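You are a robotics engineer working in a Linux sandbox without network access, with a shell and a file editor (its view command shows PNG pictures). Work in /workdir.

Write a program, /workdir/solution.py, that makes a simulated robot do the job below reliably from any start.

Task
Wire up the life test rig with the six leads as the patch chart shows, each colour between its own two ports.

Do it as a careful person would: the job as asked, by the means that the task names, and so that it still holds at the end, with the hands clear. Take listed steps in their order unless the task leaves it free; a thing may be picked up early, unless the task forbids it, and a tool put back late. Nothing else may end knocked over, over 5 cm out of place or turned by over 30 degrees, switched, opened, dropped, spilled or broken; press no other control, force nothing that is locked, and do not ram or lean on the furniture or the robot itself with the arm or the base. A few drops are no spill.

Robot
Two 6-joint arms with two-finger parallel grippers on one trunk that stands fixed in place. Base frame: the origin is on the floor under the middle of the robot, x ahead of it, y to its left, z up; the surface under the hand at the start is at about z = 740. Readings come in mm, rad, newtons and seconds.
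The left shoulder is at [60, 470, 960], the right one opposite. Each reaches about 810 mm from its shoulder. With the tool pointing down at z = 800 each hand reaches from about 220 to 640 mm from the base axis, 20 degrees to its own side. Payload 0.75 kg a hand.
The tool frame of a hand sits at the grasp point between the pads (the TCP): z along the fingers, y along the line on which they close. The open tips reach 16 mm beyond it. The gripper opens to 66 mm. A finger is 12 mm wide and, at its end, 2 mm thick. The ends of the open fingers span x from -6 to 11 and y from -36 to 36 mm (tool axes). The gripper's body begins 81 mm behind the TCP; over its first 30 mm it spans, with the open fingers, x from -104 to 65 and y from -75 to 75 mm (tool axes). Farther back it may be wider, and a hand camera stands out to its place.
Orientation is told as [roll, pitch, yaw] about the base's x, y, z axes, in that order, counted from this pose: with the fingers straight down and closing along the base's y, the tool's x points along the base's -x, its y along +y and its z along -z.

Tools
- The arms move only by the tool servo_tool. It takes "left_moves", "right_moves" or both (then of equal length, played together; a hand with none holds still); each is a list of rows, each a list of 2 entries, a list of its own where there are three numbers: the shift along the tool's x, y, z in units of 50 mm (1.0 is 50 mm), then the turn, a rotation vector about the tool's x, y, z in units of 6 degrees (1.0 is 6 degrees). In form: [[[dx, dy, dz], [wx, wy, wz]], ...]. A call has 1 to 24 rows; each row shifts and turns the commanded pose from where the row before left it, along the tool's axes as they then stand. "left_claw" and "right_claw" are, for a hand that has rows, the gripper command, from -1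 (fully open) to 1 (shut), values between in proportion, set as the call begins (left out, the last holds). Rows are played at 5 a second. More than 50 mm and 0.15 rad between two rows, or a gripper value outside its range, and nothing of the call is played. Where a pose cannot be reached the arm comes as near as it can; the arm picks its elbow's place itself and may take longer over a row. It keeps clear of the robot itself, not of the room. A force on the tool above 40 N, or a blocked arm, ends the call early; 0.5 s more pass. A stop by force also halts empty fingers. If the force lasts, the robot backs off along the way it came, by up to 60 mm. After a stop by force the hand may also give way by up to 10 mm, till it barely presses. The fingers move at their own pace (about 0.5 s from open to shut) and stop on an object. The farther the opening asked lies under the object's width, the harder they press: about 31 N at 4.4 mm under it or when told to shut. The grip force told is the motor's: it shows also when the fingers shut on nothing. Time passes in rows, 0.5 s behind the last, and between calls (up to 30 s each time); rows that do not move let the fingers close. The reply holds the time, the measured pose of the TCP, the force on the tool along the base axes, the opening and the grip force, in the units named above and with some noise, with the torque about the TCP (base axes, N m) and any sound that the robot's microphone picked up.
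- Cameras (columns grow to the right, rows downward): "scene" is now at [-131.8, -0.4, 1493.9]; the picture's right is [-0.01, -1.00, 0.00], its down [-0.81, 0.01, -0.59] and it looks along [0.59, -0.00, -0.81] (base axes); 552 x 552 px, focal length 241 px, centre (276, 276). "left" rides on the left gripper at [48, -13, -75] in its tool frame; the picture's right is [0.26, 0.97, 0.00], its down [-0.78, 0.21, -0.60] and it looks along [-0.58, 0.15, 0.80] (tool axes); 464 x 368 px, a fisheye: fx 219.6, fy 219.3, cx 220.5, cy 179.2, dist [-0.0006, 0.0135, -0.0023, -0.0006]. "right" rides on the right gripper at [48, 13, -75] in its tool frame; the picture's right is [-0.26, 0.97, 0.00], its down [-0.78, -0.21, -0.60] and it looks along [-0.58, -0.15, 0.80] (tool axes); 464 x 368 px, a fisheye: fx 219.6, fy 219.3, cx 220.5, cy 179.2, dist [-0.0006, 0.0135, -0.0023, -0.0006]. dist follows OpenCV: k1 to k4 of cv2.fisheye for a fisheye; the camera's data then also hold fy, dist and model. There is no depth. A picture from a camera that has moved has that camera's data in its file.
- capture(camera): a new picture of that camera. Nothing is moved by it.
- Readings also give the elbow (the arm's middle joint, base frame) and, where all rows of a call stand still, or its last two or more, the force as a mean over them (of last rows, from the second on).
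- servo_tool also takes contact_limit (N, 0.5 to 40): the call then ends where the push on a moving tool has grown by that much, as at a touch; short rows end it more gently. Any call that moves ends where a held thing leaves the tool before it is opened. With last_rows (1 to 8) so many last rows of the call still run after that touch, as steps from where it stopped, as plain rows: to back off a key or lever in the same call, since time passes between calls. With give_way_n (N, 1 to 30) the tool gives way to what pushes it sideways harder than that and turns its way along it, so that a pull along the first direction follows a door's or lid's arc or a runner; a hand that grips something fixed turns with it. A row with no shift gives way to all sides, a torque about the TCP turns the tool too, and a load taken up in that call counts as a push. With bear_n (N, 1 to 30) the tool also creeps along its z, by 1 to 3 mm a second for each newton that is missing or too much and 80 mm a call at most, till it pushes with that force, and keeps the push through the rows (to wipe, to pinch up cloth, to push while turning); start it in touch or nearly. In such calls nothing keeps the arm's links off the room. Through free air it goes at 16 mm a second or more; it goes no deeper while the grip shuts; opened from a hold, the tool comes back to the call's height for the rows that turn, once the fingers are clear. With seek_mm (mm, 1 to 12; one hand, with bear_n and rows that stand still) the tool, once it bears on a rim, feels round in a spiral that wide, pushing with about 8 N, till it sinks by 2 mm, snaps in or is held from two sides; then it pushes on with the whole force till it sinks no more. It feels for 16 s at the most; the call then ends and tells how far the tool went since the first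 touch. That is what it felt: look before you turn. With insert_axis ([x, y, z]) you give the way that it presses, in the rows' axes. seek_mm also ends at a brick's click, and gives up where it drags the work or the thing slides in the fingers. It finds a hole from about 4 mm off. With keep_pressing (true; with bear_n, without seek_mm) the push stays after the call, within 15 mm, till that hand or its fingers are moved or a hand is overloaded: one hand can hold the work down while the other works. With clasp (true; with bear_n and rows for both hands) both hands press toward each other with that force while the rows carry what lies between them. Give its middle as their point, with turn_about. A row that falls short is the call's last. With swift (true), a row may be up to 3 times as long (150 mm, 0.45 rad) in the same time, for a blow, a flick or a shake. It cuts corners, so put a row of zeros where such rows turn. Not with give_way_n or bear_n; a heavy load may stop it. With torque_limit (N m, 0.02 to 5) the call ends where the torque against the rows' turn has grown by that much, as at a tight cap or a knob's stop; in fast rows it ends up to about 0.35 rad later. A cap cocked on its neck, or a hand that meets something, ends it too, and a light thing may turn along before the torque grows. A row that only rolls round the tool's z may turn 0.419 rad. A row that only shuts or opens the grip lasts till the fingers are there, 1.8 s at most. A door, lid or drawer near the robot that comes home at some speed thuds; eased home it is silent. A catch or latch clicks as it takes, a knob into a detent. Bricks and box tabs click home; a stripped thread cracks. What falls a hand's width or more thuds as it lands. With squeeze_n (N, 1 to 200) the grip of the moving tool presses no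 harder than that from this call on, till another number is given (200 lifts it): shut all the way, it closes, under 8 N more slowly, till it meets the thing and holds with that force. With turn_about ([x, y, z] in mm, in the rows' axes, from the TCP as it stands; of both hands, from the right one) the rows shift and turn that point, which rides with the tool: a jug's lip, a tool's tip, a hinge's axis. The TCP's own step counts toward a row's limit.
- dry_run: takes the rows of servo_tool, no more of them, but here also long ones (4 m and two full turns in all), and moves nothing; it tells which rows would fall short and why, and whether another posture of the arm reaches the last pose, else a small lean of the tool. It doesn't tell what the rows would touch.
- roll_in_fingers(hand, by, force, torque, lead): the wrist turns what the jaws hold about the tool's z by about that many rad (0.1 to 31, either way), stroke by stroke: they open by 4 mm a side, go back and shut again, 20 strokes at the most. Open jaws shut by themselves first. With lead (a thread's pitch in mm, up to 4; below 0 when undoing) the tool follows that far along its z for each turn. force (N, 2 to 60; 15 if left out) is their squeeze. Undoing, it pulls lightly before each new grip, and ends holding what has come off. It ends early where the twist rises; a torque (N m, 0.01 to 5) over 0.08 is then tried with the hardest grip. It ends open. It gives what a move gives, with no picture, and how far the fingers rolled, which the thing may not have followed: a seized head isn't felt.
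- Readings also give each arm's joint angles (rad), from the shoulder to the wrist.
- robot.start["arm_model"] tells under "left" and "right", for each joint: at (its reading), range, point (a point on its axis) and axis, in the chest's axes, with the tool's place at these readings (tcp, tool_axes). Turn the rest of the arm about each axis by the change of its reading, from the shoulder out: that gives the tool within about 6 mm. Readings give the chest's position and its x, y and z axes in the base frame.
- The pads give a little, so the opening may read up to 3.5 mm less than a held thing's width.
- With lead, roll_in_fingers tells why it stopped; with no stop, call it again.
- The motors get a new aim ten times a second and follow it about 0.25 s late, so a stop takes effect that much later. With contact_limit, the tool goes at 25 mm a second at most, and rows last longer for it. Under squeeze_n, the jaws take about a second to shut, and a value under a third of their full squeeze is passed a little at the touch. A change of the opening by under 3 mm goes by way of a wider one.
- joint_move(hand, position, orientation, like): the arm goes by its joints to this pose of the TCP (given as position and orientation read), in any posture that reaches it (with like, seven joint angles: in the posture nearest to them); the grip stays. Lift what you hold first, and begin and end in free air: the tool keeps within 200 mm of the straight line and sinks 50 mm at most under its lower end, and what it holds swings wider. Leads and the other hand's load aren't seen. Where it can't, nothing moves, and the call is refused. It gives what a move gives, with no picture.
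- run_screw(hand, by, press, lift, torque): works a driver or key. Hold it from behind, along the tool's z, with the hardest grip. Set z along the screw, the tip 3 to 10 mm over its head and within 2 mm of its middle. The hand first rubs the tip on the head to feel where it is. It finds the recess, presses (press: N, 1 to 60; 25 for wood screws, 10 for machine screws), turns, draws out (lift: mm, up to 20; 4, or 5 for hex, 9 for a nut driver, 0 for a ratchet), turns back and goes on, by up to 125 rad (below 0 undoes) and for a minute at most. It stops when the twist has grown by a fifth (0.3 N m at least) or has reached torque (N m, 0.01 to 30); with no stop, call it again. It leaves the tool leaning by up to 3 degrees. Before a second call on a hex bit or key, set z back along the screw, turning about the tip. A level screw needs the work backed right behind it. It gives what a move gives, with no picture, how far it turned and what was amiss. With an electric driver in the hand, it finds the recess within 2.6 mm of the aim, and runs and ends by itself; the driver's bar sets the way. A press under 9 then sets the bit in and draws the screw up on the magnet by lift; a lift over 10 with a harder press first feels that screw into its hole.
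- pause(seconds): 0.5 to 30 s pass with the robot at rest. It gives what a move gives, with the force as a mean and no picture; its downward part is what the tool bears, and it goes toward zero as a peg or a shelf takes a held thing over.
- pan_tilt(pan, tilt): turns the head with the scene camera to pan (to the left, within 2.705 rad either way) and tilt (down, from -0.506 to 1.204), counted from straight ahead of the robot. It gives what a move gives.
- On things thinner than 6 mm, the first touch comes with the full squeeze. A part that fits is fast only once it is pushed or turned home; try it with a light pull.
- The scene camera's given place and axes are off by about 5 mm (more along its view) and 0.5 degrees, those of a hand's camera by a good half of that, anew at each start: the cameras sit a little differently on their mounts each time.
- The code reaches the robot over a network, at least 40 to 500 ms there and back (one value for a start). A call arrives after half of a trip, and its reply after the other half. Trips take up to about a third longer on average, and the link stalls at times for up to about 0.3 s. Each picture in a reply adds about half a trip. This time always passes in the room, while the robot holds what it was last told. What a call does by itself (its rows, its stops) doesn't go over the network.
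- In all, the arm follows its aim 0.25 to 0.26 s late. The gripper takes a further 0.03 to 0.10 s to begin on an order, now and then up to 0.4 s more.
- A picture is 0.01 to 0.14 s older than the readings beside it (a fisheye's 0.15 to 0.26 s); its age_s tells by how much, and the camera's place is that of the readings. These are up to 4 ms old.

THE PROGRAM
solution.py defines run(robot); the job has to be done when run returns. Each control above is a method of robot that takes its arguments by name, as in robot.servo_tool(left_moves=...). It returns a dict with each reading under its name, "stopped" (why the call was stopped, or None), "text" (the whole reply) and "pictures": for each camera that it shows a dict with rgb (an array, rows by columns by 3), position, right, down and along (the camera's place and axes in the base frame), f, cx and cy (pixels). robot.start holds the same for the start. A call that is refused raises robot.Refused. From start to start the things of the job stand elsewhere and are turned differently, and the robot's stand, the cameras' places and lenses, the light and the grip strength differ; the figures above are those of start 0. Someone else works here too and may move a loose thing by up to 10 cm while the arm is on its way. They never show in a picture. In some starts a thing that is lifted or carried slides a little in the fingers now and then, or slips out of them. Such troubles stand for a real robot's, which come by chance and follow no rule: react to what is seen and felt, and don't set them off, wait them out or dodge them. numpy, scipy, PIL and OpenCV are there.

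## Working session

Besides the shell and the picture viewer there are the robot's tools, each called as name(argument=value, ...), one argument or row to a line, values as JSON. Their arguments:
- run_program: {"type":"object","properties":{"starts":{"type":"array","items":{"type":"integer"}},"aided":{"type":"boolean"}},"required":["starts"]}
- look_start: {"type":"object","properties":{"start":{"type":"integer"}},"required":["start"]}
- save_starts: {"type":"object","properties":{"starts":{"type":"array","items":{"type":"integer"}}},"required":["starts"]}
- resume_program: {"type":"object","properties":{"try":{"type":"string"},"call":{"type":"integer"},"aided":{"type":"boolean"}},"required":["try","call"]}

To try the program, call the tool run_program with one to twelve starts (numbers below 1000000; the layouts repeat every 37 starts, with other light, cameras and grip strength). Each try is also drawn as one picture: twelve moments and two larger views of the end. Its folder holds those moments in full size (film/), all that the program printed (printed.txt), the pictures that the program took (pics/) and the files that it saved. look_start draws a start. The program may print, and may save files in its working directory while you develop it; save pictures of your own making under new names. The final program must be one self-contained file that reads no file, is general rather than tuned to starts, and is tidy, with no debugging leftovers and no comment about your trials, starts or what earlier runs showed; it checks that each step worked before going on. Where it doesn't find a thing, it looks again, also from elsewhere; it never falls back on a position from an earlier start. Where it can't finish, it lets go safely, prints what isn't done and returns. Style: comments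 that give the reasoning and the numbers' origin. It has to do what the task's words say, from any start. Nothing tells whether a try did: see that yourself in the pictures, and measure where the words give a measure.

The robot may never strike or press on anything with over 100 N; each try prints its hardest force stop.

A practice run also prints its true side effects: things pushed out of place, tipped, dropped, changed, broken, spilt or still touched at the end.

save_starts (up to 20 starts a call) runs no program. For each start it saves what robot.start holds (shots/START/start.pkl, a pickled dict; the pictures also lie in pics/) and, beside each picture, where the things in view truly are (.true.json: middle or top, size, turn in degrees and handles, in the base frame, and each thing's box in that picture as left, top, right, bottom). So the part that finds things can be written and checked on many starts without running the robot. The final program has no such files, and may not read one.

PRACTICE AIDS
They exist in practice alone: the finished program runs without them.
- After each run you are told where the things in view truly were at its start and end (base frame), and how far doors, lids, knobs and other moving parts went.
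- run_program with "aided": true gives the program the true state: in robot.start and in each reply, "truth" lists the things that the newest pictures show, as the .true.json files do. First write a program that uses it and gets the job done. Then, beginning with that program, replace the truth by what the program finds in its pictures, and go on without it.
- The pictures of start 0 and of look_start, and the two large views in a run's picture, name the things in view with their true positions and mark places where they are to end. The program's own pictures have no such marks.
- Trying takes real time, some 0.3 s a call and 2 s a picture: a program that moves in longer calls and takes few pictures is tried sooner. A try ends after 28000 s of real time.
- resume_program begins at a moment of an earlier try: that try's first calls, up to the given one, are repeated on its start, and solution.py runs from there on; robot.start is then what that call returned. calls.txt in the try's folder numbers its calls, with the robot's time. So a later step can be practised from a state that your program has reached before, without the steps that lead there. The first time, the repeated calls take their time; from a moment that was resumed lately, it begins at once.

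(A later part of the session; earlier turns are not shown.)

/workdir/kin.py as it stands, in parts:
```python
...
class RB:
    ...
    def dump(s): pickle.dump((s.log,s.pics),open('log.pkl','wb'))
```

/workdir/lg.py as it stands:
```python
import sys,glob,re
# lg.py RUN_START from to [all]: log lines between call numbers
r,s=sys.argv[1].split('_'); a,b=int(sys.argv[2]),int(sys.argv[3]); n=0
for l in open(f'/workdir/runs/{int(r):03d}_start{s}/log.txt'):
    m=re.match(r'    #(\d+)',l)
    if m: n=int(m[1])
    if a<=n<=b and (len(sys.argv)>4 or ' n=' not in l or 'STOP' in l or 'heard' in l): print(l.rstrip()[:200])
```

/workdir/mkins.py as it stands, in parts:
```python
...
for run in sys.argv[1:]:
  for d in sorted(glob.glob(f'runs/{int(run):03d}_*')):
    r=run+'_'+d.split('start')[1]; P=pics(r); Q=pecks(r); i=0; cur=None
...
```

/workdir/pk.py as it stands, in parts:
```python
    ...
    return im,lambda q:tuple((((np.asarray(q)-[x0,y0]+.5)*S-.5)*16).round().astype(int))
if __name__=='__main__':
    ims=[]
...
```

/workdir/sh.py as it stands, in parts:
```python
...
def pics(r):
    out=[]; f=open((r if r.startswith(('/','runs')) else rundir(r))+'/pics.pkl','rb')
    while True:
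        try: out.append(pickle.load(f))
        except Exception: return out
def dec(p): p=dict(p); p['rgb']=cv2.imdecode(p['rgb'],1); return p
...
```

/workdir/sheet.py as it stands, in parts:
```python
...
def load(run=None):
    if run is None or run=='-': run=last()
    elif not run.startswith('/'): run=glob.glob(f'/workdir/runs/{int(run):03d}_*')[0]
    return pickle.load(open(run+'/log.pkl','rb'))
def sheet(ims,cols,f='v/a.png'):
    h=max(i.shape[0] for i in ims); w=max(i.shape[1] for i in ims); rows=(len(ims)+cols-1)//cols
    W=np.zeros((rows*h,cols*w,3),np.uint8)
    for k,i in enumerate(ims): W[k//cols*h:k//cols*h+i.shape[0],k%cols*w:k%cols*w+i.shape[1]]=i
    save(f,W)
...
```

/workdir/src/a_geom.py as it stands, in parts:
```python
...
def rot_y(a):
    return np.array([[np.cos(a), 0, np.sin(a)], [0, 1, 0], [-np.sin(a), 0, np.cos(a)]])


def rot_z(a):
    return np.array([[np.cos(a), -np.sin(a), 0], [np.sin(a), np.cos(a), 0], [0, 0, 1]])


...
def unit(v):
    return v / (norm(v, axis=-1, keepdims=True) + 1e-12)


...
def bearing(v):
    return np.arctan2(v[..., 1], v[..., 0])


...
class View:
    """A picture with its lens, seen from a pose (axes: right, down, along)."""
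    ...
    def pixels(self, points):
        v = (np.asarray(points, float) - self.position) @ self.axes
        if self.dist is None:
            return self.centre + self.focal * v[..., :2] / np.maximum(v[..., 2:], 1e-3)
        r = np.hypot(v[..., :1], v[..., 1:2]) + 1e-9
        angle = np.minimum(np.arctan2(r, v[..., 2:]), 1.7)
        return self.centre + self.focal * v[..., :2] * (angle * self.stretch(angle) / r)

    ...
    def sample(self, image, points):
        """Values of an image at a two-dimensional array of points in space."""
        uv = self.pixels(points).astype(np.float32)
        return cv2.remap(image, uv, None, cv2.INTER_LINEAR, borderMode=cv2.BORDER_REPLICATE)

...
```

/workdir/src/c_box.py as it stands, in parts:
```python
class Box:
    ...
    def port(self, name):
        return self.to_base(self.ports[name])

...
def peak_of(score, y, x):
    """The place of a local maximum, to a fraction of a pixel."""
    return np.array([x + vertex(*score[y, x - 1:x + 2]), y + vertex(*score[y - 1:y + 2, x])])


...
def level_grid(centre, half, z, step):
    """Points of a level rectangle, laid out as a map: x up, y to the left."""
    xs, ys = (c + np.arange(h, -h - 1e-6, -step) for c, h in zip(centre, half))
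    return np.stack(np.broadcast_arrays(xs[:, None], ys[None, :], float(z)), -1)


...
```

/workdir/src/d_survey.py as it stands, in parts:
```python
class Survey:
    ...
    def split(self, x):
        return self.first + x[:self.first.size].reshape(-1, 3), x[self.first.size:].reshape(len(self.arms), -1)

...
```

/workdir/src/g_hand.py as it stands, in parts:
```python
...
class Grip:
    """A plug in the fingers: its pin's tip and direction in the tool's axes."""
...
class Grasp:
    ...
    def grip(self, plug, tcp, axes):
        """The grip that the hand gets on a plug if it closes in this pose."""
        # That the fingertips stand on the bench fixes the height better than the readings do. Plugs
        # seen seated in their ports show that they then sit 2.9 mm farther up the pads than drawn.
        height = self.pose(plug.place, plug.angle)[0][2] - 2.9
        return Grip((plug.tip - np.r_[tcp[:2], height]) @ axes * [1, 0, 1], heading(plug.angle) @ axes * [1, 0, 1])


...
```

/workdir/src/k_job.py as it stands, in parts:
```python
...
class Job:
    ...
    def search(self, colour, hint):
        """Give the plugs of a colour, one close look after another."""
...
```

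```bash
cd /workdir && cat > t_pin.py <<'E'
from pk import *
D=pickle.load(open('ins.pkl','rb'))
def tool_view(p):
    p=dec(p); tcp,ax=p['pose']; pos,axes=p['view']; return View(p,(pos-tcp)@ax,ax.T@axes)
def edges(near):
    E=[((-14.5,a,6),(-14.5,b,6),1.5) for a,b in((-5,-2),(2,5))]
    E+=[((-43.7,a,6),(-43.7,b,6),0.5) for a,b in((-5.3,-4),(4,5.3))]
    for side in(-1,1):
        rim=(6.1*side,-5*side*near)
        E+=[((a,*rim),(b,*rim),0.5) for a,b in((-16,-22),(-24,-32),(-35,-42))]
        E+=[((-2,1.7*side,0),(-5.5,1.7*side,0),1.0),((-5.5,1.7*side,0),(-9,1.7*side,0),1.0),((-46,3.3*side,0),(-53,2.6*side,0),0.3)]
        E+=[((-1.6,1.6*side,0),(-0.2,0.7*side,0),0.8)]
    E+=[((0.0,-0.7,0),(0.0,0.7,0),1.2)]
    return np.array([np.linspace(a,b,5) for a,b,_ in E]),np.array([e[2] for e in E])
def slopes(v):
    light=cv2.GaussianBlur(np.sqrt(v.rgb.astype(np.float32)+4)*20,(0,0),0.7)
    return [cv2.Sobel(light,cv2.CV_32F,1-k,k)/8 for k in(0,1)]
def fit(views,grip,slack=(5,3.5),pivots=np.arange(-.16,.281,.02),step=.25,prior=0.04):
    v=views[0]; n=unit(np.cross([0,1,0],grip.along)); frame=np.array([grip.along,[0,1,0],n])
    pts,W=edges(np.sign((v.position-grip.tip)[1])); S=[slopes(x) for x in views]
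    shifts=level_grid((0,0),step*np.round(np.add(slack,step)/step),0,step); out=[]
    for d in pivots:
        f=rot_y(d).T@frame; tip=grip.tip-n*d*(14 if d>0 else 30)
        P=tip+pts@f; lines=unit(v.pixels(P[:,-1])-v.pixels(P[:,0]))
        uv=v.pixels(P.reshape(-1,3)+shifts.reshape(-1,1,3)@frame).astype(np.float32); sc=0
        for s in S:
            r,dn=(cv2.remap(x,uv,None,cv2.INTER_LINEAR).reshape(-1,*pts.shape).mean(2) for x in s)
            sc=sc+(np.sqrt(norm(r*lines[:,1:]-dn*lines[:,:1],axis=2)+1)@W/W.sum()).reshape(shifts.shape[:2])
        out.append(sc/len(S))
    sc=np.array(out); lk=sc*(1-prior*np.sum((shifts[...,:2]/slack)**2,-1)-prior*(pivots[:,None,None]/.25)**2)
    k,y,x=np.add(np.unravel_index(lk[1:-1,1:-1,1:-1].argmax(),np.subtract(lk.shape,2)),1)
    d=pivots[k]; sh=shifts[0,0]-step*np.r_[peak_of(sc[k],y,x)[::-1],0]
    return Grip(grip.tip-n*d*(14 if d>0 else 30)+sh@frame,(rot_y(d).T@frame)[0]),d,sh,sc[k,y,x]
def draw(v,g,txt,S=3.6):
    c=v.pixels(g.tip); x0,y0=int(c[0])-19,int(c[1])-8
    im=cv2.resize(v.rgb[y0:y0+46,x0:x0+38],None,fx=S,fy=S,interpolation=cv2.INTER_CUBIC)
    f=lambda q:tuple((((np.asarray(q)-[x0,y0]+.5)*S-.5)*16).round().astype(int))
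    frame=np.array([g.along,[0,1,0],unit(np.cross([0,1,0],g.along))])
    for e in edges(np.sign((v.position-g.tip)[1]))[0]:
        for q in v.pixels(g.tip+e@frame)[[0,-1]]: cv2.circle(im,f(q),14,(255,0,0),-1,cv2.LINE_AA,4)
    im=im[::-1,::-1].copy(); cv2.putText(im,txt,(2,11),0,0.4,(0,255,255),1); return im
if __name__=='__main__':
    t=time.time()
    for x in D:
        V=[tool_view(x['grip']),tool_view(x['sight'])]; g0=Grip(*x['grip']['extra'][3:5])
        x['fit']=fit(V,g0); x['fits']=[fit([v],g0) for v in V]
    print((time.time()-t)/len(D)/3); pickle.dump([(x['fit'][0].tip,x['fit'][0].along,*x['fit'][1:]) for x in D],open('fits.pkl','wb'))
    T=np.array([[tool_view(x['grip']).pixels(f[0].tip) for f in(x['fit'],*x['fits'])] for x in D])
    dd=T[:,2]-T[:,1]; print('sight-grip px',np.median(dd,0),np.percentile(norm(dd,axis=1),[50,75,90,95]))
    print('pivot',np.percentile([x['fit'][1] for x in D],[0,5,25,50,75,95,100]))
    bad=np.argsort(-norm(dd,axis=1))[:25]; ims=[]
    for i in bad:
        x=D[i]; ims+=[draw(tool_view(x[k]),x['fit'][0],f"{x['run'][3:]} {x['k']} {x['fit'][1]:.2f}" if k=='grip' else f'{norm(dd[i]):.1f}') for k in('grip','sight')]
    sheet(ims,10)
E
python t_pin.py
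```

```text
0.9602153136995103
sight-grip px [-0.01 -0.93] [2.42 3.8  5.79 7.11]
pivot [-0.14 -0.05 -0.02  0.02  0.06  0.22  0.26]
```

View /workdir/v/a.png

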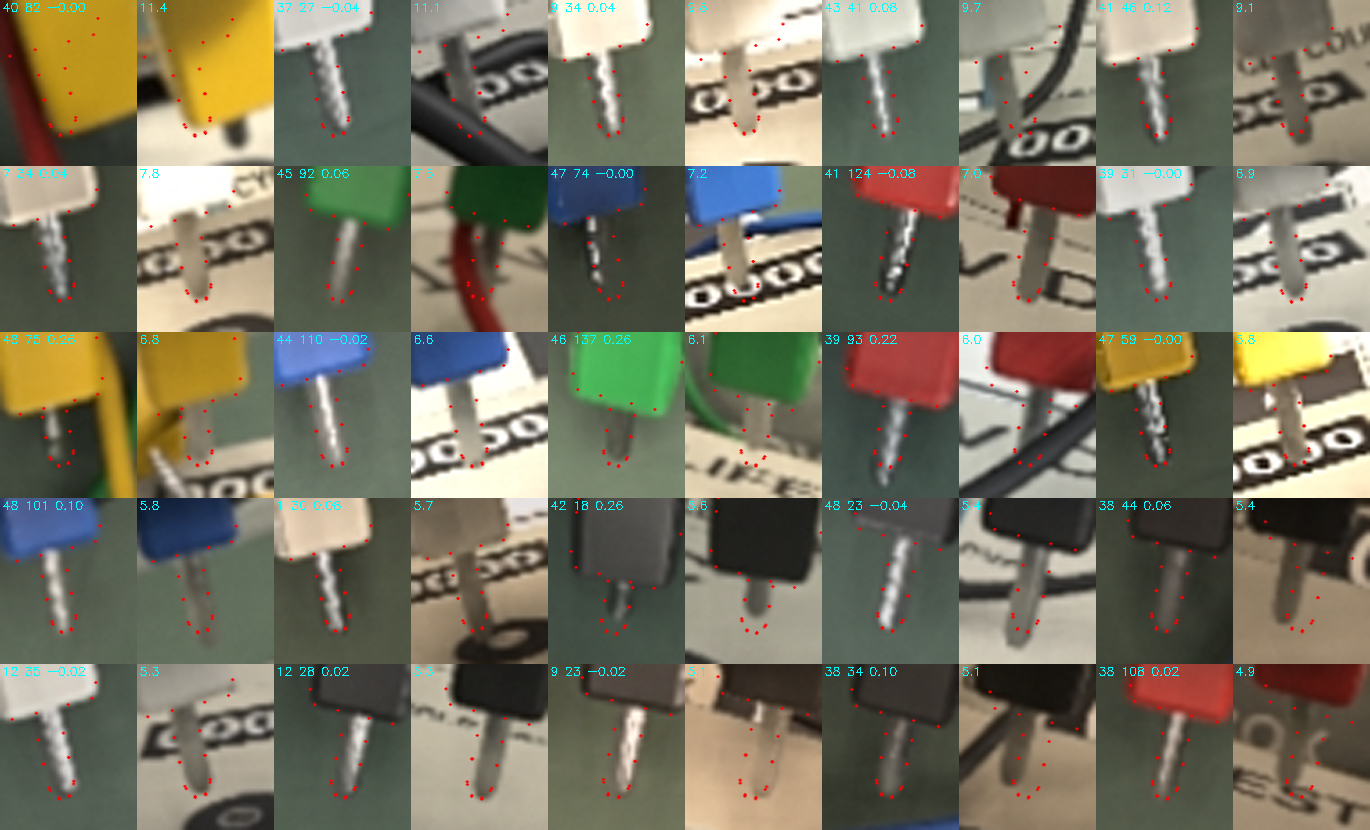

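```bash
cd /workdir && cat > t_pin2.py <<'E'
from t_pin import *
out=[]; ims=[]
for x in D:
    miss=[q for q in x['pecks'] if not q['ok'] and -2<q['depth']<3 and q['goal'] is not None]
    if not miss: continue
    g0=Grip(*x['grip']['extra'][3:5])
    V=[tool_view(x['sight'])]*2+[tool_view(x['grip']),tool_view(miss[0]['p'])]
    g,d,sh,sc=fit(V,g0,(5,3),np.arange(-.15,.45,.03),.3)
    R=[]
    for q in miss:
        tcp,ax=q['p']['pose']; cam=q['p']['view'][0]; tip=tcp+ax@g.tip; ray=tip-cam; fr=rot_z(bearing(ray))
        # the tip's lowest point stands on the panel
        on=cam+ray*(q['goal'][2]-cam[2])/ray[2]
        R.append(np.r_[((on-q['goal'])@fr)[:2],norm(on-cam)-norm(ray),((tip-q['goal'])@fr)[2]])
    R=np.array(R); out.append((d,R[0,2],np.median(R[:,2]),x['touch'][2],*sh[:2]))
    print(x['run'],x['k'],x['grip']['job'][:3],'piv %.2f'%d,'deeper',R[:,2].round(1),'on panel',' '.join('%.1f,%.1f'%tuple(r[:2]) for r in R),'OK' if x['pecks'][-1]['ok'] else '')
    ims+=[draw(tool_view(p),g,t) for p,t in((x['sight'],f"{x['run'][3:]} {x['k']} {d:.2f}"),(miss[0]['p'],''))]
pickle.dump(out,open('dep.pkl','wb')); sheet(ims[:60],10)
E
python t_pin2.py
```

```text
27_12 17 bla piv 0.03 deeper [-1.6] on panel 1.9,2.8 OK
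27_12 28 bla piv 0.03 deeper [-0.1] on panel 0.8,-1.4 OK
27_12 43 whi piv 0.03 deeper [1.4] on panel 1.6,-0.5 OK
27_7 25 bla piv 0.00 deeper [-1.8 -0.9 -0. ] on panel 0.4,2.9 0.8,2.0 2.1,1.3 OK
28_37 13 bla piv -0.03 deeper [-3.9] on panel -4.6,-0.2 OK
28_37 34 whi piv -0.03 deeper [-2.6] on panel -4.7,0.0 OK
28_37 44 yel piv 0.30 deeper [-2.2 -1.8 -2.3 -2.1 -2.4 -2.6] on panel 2.0,2.8 1.8,1.9 4.3,1.6 3.5,2.3 3.1,2.6 3.2,3.3 
28_37 54 yel piv 0.00 deeper [-5.7] on panel -3.7,0.9 OK
28_38 15 bla piv 0.12 deeper [-4.3 -2.1 -2.  -2.  -1.5 -1.7] on panel -2.8,-0.6 4.9,0.8 4.1,1.8 4.5,1.0 2.4,0.2 5.0,0.6 
28_38 34 bla piv 0.06 deeper [-1.6 -1.  -1.3 -1.5 -1.1 -1.9] on panel -0.4,0.9 1.9,1.0 2.4,-0.1 1.7,1.1 2.2,0.9 0.7,2.1 
28_38 44 bla piv 0.06 deeper [-0.2] on panel 2.0,0.4 OK
28_38 97 red piv 0.00 deeper [ 4.2  4.4 -5. ] on panel 5.7,0.8 3.1,0.5 -8.5,-0.2 OK
28_38 108 red piv 0.00 deeper [-0.7] on panel 2.2,2.2 OK
28_38 120 gre piv 0.00 deeper [-0.1 -0.3] on panel 2.0,0.8 0.9,1.7 OK
28_39 55 yel piv -0.12 deeper [-4.4 -5.2 -4.6 -4.6 -5.4 -5.4] on panel -7.0,-1.3 -8.0,-0.8 -5.4,-1.3 -8.2,-1.3 -6.2,-0.5 -7.9,-0.0 
28_39 65 yel piv 0.15 deeper [  1.2 -15.6] on panel 3.9,-0.2 -15.6,-0.2 OK
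28_39 75 blu piv 0.21 deeper [1.9 1.3 1.  2.3 2.6] on panel 5.3,1.2 3.4,0.4 3.1,0.8 6.9,0.7 5.1,1.6 OK
28_39 101 red piv -0.03 deeper [-2.] on panel -1.8,2.7 OK
28_39 122 gre piv 0.06 deeper [0.2] on panel 3.6,-0.3 OK
28_40 31 whi piv 0.03 deeper [-3.] on panel -2.2,0.1 OK
28_40 51 yel piv 0.21 deeper [-2.6 -1.9 -2.4 -2.2 -3.2 -3.1] on panel 1.5,1.4 3.5,1.1 4.1,-0.1 5.3,1.6 1.4,-0.1 2.2,2.6 
28_40 61 yel piv -0.09 deeper [-5.8] on panel -6.3,-0.6 OK
28_40 69 yel piv 0.21 deeper [-1.1 -0.9 -1. ] on panel 1.3,0.6 -1.5,1.0 -2.3,2.6 
28_41 18 bla piv -0.12 deeper [-2.8 -3.4 -5.9 -7.4] on panel -6.2,2.3 -4.5,0.8 -5.9,0.1 -8.1,0.8 
28_41 29 bla piv 0.00 deeper [-0.2  0.1] on panel 2.1,2.0 0.6,2.8 OK
28_41 38 bla piv 0.00 deeper [-0.3 -3.3] on panel 1.1,3.5 -3.3,1.6 OK
28_41 53 whi piv 0.06 deeper [-3.3] on panel -2.8,-1.7 OK
28_41 61 whi piv 0.00 deeper [-1.9] on panel -2.3,-2.4 OK
28_41 77 yel piv -0.06 deeper [ -9.3  -9.7  -9.8 -10.5 -11.8 -14.4] on panel -9.9,-1.5 -9.1,-2.4 -11.8,-0.9 -9.4,-2.5 -10.3,-1.6 -12.9,-2.4 
28_41 97 blu piv 0.00 deeper [-8.7] on panel -7.9,-0.5 OK
28_41 124 red piv -0.06 deeper [-2.6 -2.7] on panel -2.4,1.0 -3.3,1.2 OK
28_42 55 yel piv 0.00 deeper [-4.1 -4.5 -6.2 -4.7 -4.3 -5.3] on panel -5.5,-0.3 -2.0,-0.3 -2.7,-0.6 -5.0,-1.4 -4.2,-1.1 -2.9,-0.1 
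28_42 76 yel piv 0.33 deeper [-3.  -3.  -4.7 -3.7 -3.9 -4.3] on panel 1.7,1.6 2.9,1.2 1.6,1.7 3.0,2.1 0.3,4.2 3.9,2.9 
28_42 93 yel piv 0.00 deeper [-2.6] on panel -3.8,-1.0 OK
28_42 106 blu piv 0.09 deeper [-1.8] on panel -1.6,-0.0 OK
28_43 30 whi piv -0.06 deeper [-5.2 -6.  -5.6 -5.7 -6.3] on panel -7.1,0.8 -7.7,0.4 -5.8,-0.1 -9.0,-0.7 -7.8,-0.9 
28_43 82 blu piv 0.06 deeper [-4.3] on panel -4.2,-1.3 OK
28_43 88 blu piv -0.12 deeper [-2.2 -2.2 -4.3] on panel -4.9,-1.8 -5.8,-0.7 -5.0,-0.3 OK
28_43 120 gre piv -0.03 deeper [-3.6] on panel -4.7,-0.1 OK
28_44 16 bla piv 0.24 deeper [1.4 0.6 0.7 1.  0.2 0.3] on panel 4.7,0.9 6.3,1.1 6.0,1.7 7.0,0.6 6.2,0.9 7.2,1.5 
28_44 29 bla piv 0.06 deeper [ 0.7 -0.  -0.8 -0.1  0.9  0.2] on panel 4.2,1.6 3.5,1.9 0.7,2.0 2.0,1.4 3.3,3.0 2.6,0.7 
28_44 39 bla piv 0.21 deeper [ 0.7 -0.1  0.2  0.7  0.2 -0.5] on panel 4.0,1.4 5.1,1.0 5.1,-0.6 5.2,1.1 5.4,0.5 3.2,1.2 
28_44 49 bla piv 0.06 deeper [1.5 0.7] on panel 2.0,2.7 2.1,2.1 
28_44 59 whi piv 0.03 deeper [-3.1] on panel -2.7,-0.9 OK
28_44 67 whi piv 0.03 deeper [-4.  -3.2] on panel -3.4,-2.4 -1.7,-2.3 OK
28_44 110 blu piv -0.06 deeper [-1.1] on panel -4.0,-0.4 OK
28_45 53 yel piv -0.03 deeper [-4.6] on panel -5.0,-0.9 OK
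28_45 92 gre piv 0.09 deeper [ 1.3 -0.4  0.1  1.2  0.2  0.5] on panel -0.2,0.4 -0.9,-0.1 0.2,0.3 0.3,0.9 1.4,0.6 -0.7,-0.4 
28_46 14 bla piv 0.09 deeper [-0.4] on panel 2.6,0.1 OK
28_46 69 blu piv 0.15 deeper [-2.2 -2.2 -2.6 -2.4 -2.8 -1.8] on panel 1.4,0.3 3.7,-0.0 1.8,1.2 2.1,0.9 4.1,0.3 4.4,0.2 
28_46 83 blu piv -0.09 deeper [-3.7 -3.5] on panel -6.8,-1.1 -5.6,-1.6 OK
28_46 127 gre piv -0.03 deeper [-0.9 -1.1 -1.  -4.8 -1.4 -4. ] on panel 0.1,2.9 0.5,1.3 -0.5,3.0 -6.1,0.7 -1.2,1.6 -3.8,-0.0 
28_47 44 whi piv -0.03 deeper [-3.7 -3.9 -4.3 -4.  -3.3] on panel -4.1,-0.7 -4.5,-0.3 -3.7,0.3 -3.4,0.4 -4.4,0.9 OK
28_47 64 yel piv 0.06 deeper [2.4 3.2] on panel 4.2,-0.9 4.0,-1.0 OK
28_47 74 blu piv 0.15 deeper [-4.7 -4.7 -4.9 -4.9 -5.2 -4.3] on panel -3.4,1.2 -1.8,0.9 -1.9,0.5 -0.7,0.8 -1.2,0.4 1.3,1.9 
28_47 104 red piv -0.03 deeper [-3.9 -1.2] on panel -4.1,1.0 -0.1,1.7 OK
28_47 119 red piv 0.00 deeper [-0.8 -1.5] on panel 0.8,2.4 -1.0,2.9 
28_48 47 bla piv -0.09 deeper [-1.3] on panel -1.8,1.5 OK
28_48 63 whi piv -0.03 deeper [-2.8] on panel -3.1,-0.8 OK
28_48 101 blu piv 0.06 deeper [4.5] on panel 1.6,0.4 
```

View /workdir/v/a.png

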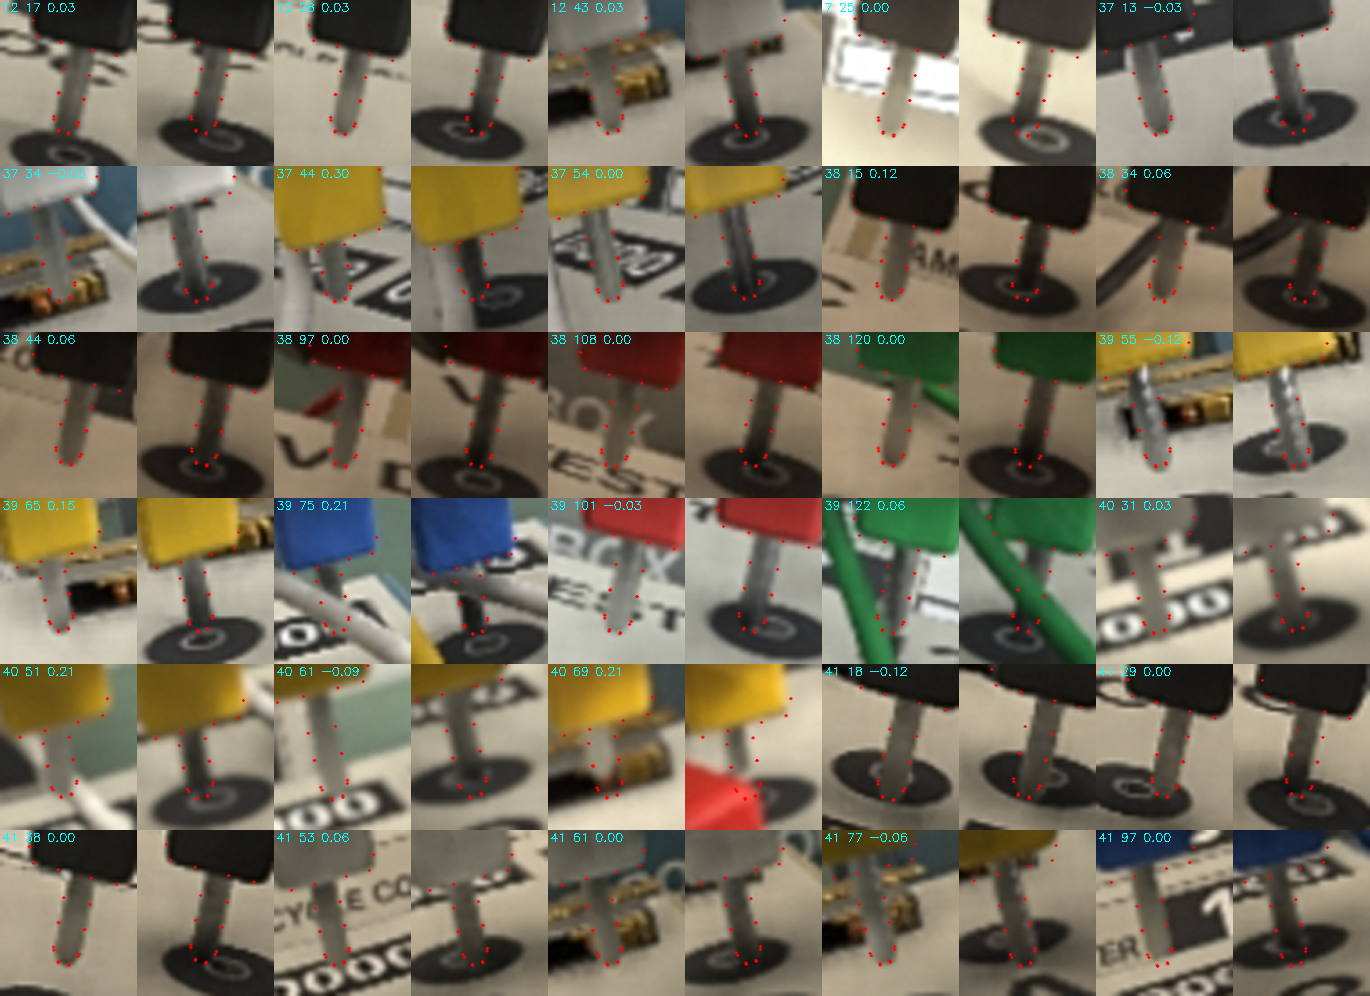

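```bash
cd /workdir && cat > tr.py <<'E'
import sys,glob,re
# tr.py RUN pattern [n]: last n picture numbers before each line that matches
out=[]
for d in sorted(glob.glob(f'/workdir/runs/{int(sys.argv[1]):03d}_*')):
    r=sys.argv[1]+'_'+d.split('start')[1]; ks=[]; got=[]
    for l in open(d+'/log.txt'):
        m=re.match(r'    #(\d+) pic (\d+)',l)
        if m: ks.append(m[2])
        if re.search(sys.argv[2],l): got+=ks[-int(sys.argv[3]) if len(sys.argv)>3 else -1:]
    if got: out+=[r]+got
print(' '.join(out))
E
python tr.py 28 "unseen"; grep -h unseen runs/028_*/log.txt; python sh.py 0.95 3 $(python tr.py 28 unseen)
```

```text
28_37 72 86 100 114 128 28_40 99 113 28_48 105 122
  unseen None
  unseen None
  unseen None
  unseen None
  unseen None
  unseen None
  unseen None
  unseen None
  unseen None
```

View /workdir/v/a.png

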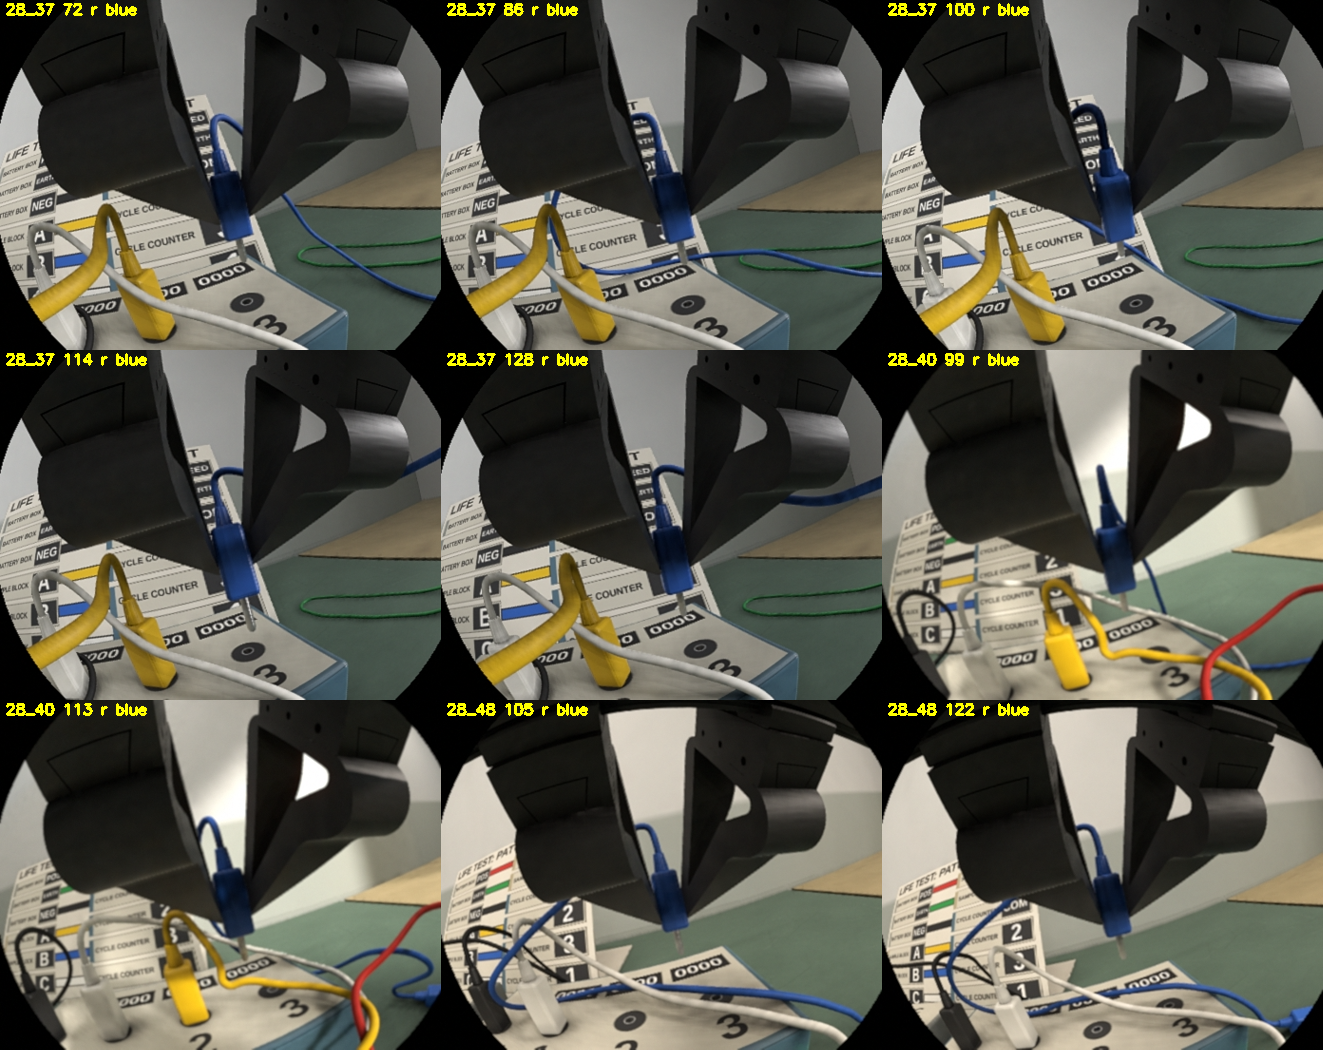

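```bash
cd /workdir && cat > t_cov.py <<'E'
from pk import *
D=pickle.load(open('ins.pkl','rb')); ims=[]
for x in sorted(D,key=lambda x:x['sight']['job'].split()[3:5]):
    w=x['sight']['job'].split()
    if w[4] in('NEG',) or not x['run'].startswith('28'): continue
    p=dec(x['sight']); v=View(p,*p['view'])
    for b,y in zip(B,p['boxes']): b.pose=y
    g=[b for b in B if b.name==w[3]][0].port(w[4])+x['goal']; c=v.pixels(g).astype(int)
    im=np.zeros((70,96,3),np.uint8); s=p['rgb'][max(c[1]-30,0):c[1]+40,max(c[0]-48,0):c[0]+48]; im[:len(s),:s.shape[1]]=s
    im=cv2.resize(im[::-1,::-1],None,fx=1.2,fy=1.2,interpolation=cv2.INTER_CUBIC); cv2.putText(im,f"{x['run'][3:]} {x['k']+1} {w[3][0]}{w[4][:2]}"+('' if x['pecks'] and x['pecks'][-1]['ok'] else ' X'),(2,10),0,0.36,(0,255,255),1); ims.append(im)
print(len(ims)); sheet(ims,12)
E
python t_cov.py
```

```text
114
```

View /workdir/v/a.png

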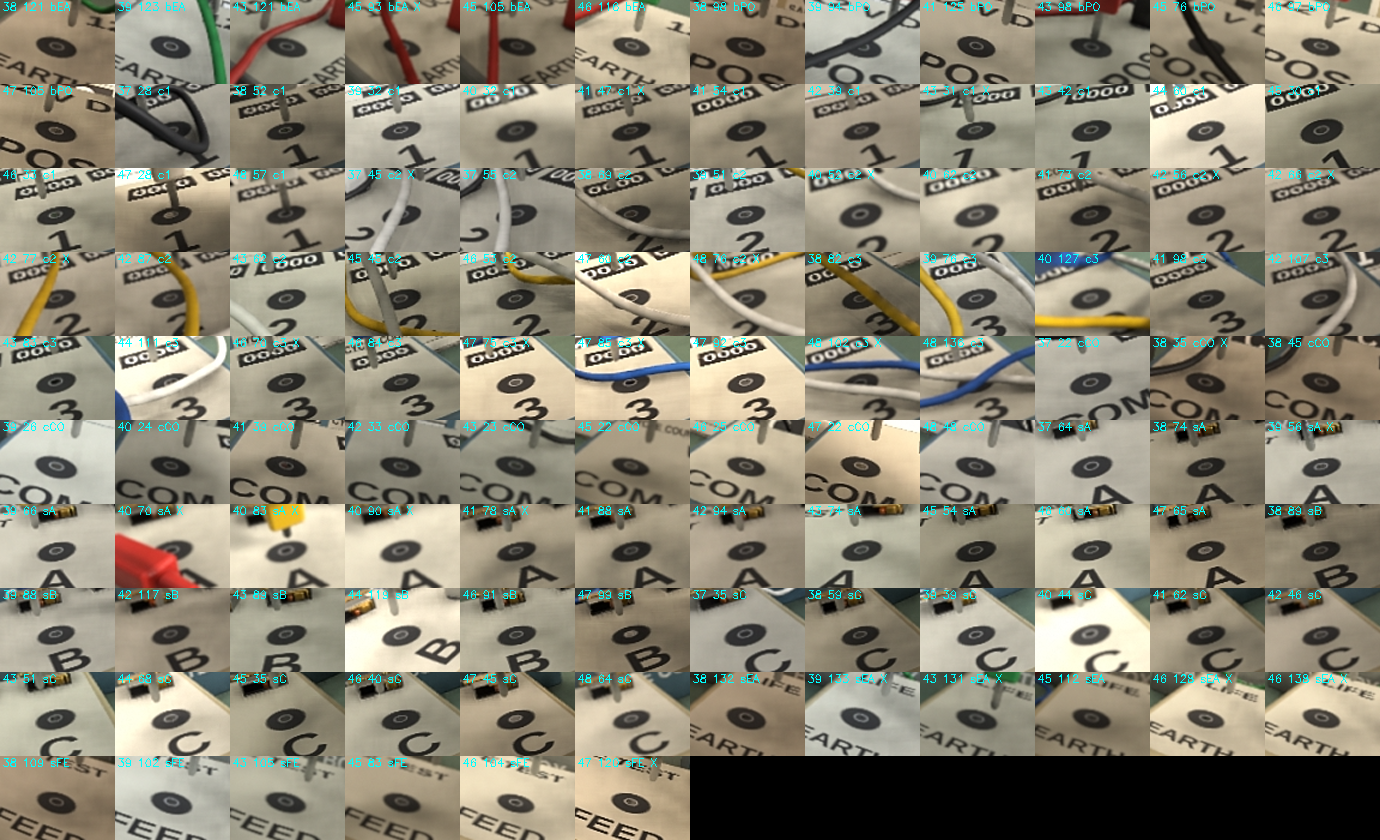

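```bash
cd /workdir && python lg.py 28_47 192 262 all | grep -E "touch|hover|op 1[0-9]|lay|plan|inspect" | grep -vE "n=([2-9]|[12][0-9])" | cut -c1-120 | head -32; python sh.py 0.72 4 28_47 31:39 28_39 42:50
```

```text
    #192 pic 32 right inspect
inspect right (415 -267 746) [[(412 -268) -1.06 0.80]]
plan white lead in sample C right (412 -268) -1.06 0.65 None
    #195 pic 33 right hover
hover [[(2.03 1.23) 0.00 0.60]]
touch (-0.34 1.13 -1.70)
    #200 [401.1] r n=1 (405 -261 754) F (5.0 6.0 4.0) op 16.40
    #204 [408.1] r n=1 (406 -260 758) F (-5.0 -4.0 5.0) op 16.20
lay (415 -267) -1.05
    #207 [413.2] r n=1 (406 -260 764) F (-7.0 -6.0 5.0) op 16.40
    #209 [415.7] r n=1 (408 -260 754) F (0.00 0.00 2.00) op 12.00
touch (0.48 1.71 -1.49)
    #214 pic 34 right inspect
inspect right (415 -267 746) [[(413 -269) -1.05 0.78]]
plan white lead in sample C right (413 -269) -1.05 0.65 None
    #217 pic 35 right hover
hover [[(1.68 1.19) -0.00 0.65]]
touch (-0.17 0.87 -1.61)
    #222 [436.5] r n=1 (406 -263 754) F (2.00 2.00 3.0) op 16.20
    #226 [442.8] r n=1 (406 -262 758) F (-5.0 -6.0 4.0) op 16.50
lay (415 -267) -1.05
    #229 [447.8] r n=1 (407 -260 763) F (-6.0 -7.0 5.0) op 16.50
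    #231 [450.3] r n=1 (409 -258 758) F (-2.00 -3.0 3.0) op 16.30
touch (-0.20 3.1 2.53)
    #236 pic 36 right inspect
inspect right (415 -267 746) [[(416 -264) -1.04 0.81]]
plan white lead in sample C right (416 -264) -1.04 0.65 None
    #239 pic 37 right hover
hover [[(0.21 0.14) -0.00 0.66]]
touch (0.84 0.84 -1.58)
    #244 [470.9] r n=1 (408 -257 754) F (0.00 2.00 2.00) op 16.10
    #248 [476.9] r n=1 (409 -256 760) F (-4.0 -5.0 4.0) op 16.20
```

View /workdir/v/a.png

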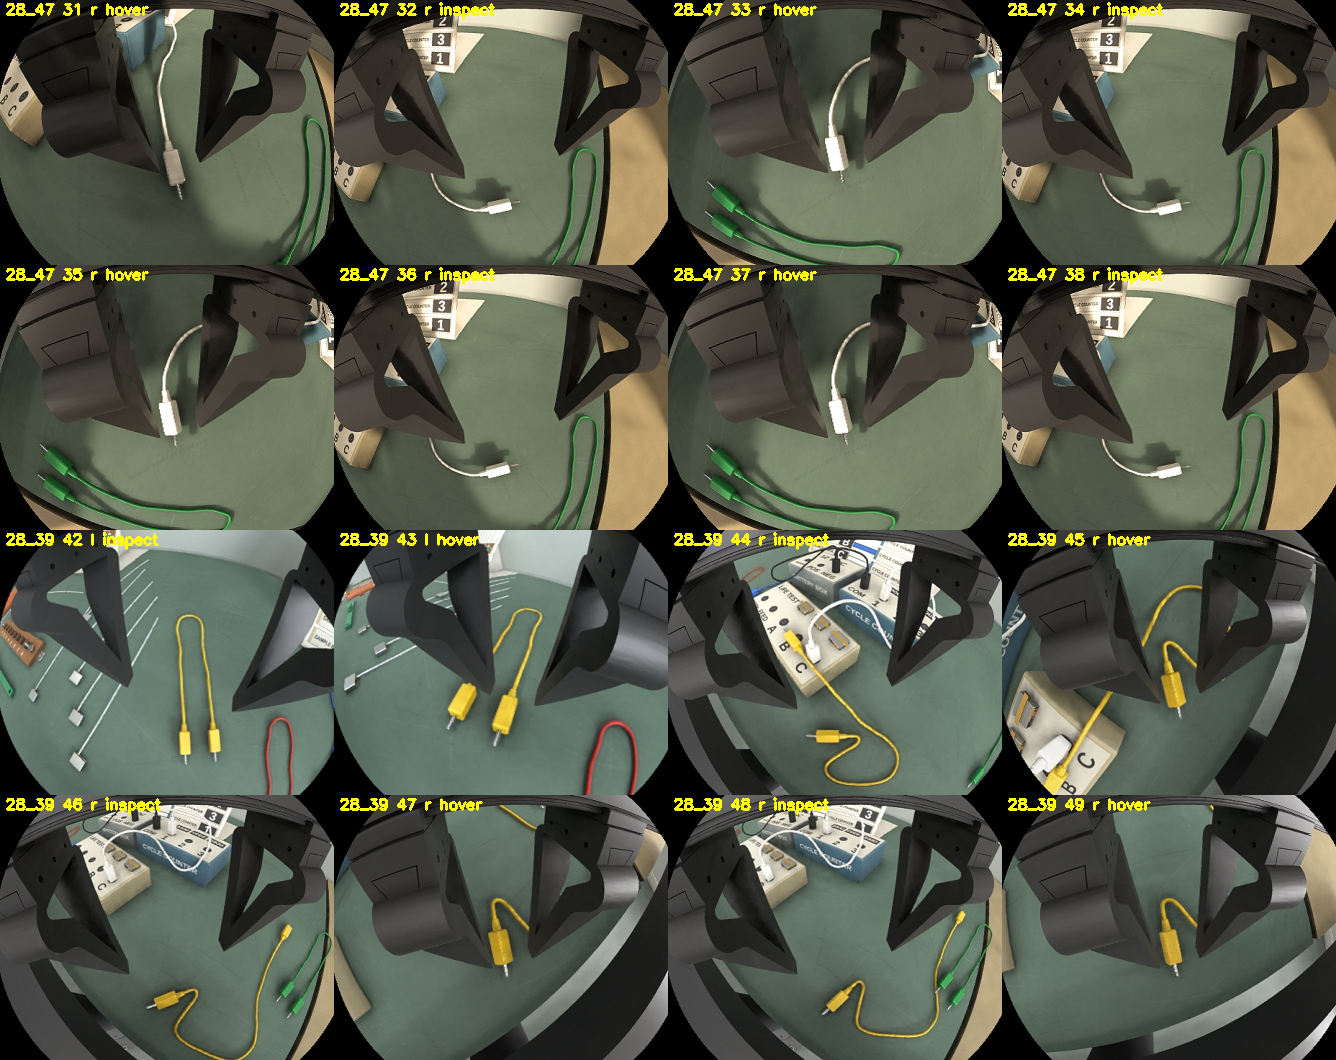

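```bash
cd /workdir && cat > t_stg.py <<'E'
from pk import *
# top views of what staging left: the inspect picture after each staging
run,kind=sys.argv[1],sys.argv[2]; ims=[]
for d in sorted(glob.glob(f'runs/{int(run):03d}_*')):
    r=run+'_'+d.split('start')[1]; P=pics(r); want=None
    for l in open(d+'/log.txt'):
        w=l.replace('(',' ').replace(')',' ').replace('[',' ').split()
        if l.startswith('plan'):
            free=not any(f for f,s in zip(P[k]['filled'],['green','red','yellow','blue','white','green','red','black','black','white','yellow','blue']) if s==w[1])
            want=None if w[-1]=='None' or free!=(kind=='free') else (np.array(w[11:14],float),w[6][0],float(w[10]))
        if l.startswith('TROUBLE'): want=None
        m=re.match(r'    #(\d+) pic (\d+) \w+ ?(\w*)',l)
        if m:
            k=int(m[2])
            if want and m[3]=='inspect':
                p=dec(P[k]); v=View(p,*p['view']); x,y,a=want[0]
                g=level_grid((-45,0),(110,80),746,1.15)@rot_z(a).T+[x,y,0]
                im=v.sample(p['rgb'],g).copy(); cv2.circle(im,(69,56),3,(255,0,255),-1); cv2.putText(im,f"{r[3:]} {k} {want[1]} {want[2]}",(2,11),0,0.4,(0,255,255),1); ims.append(im); want=None
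print(len(ims)); sheet(ims[int(sys.argv[3]):][:50],10)
E
python t_stg.py 28 free 0
```

```text
83
```

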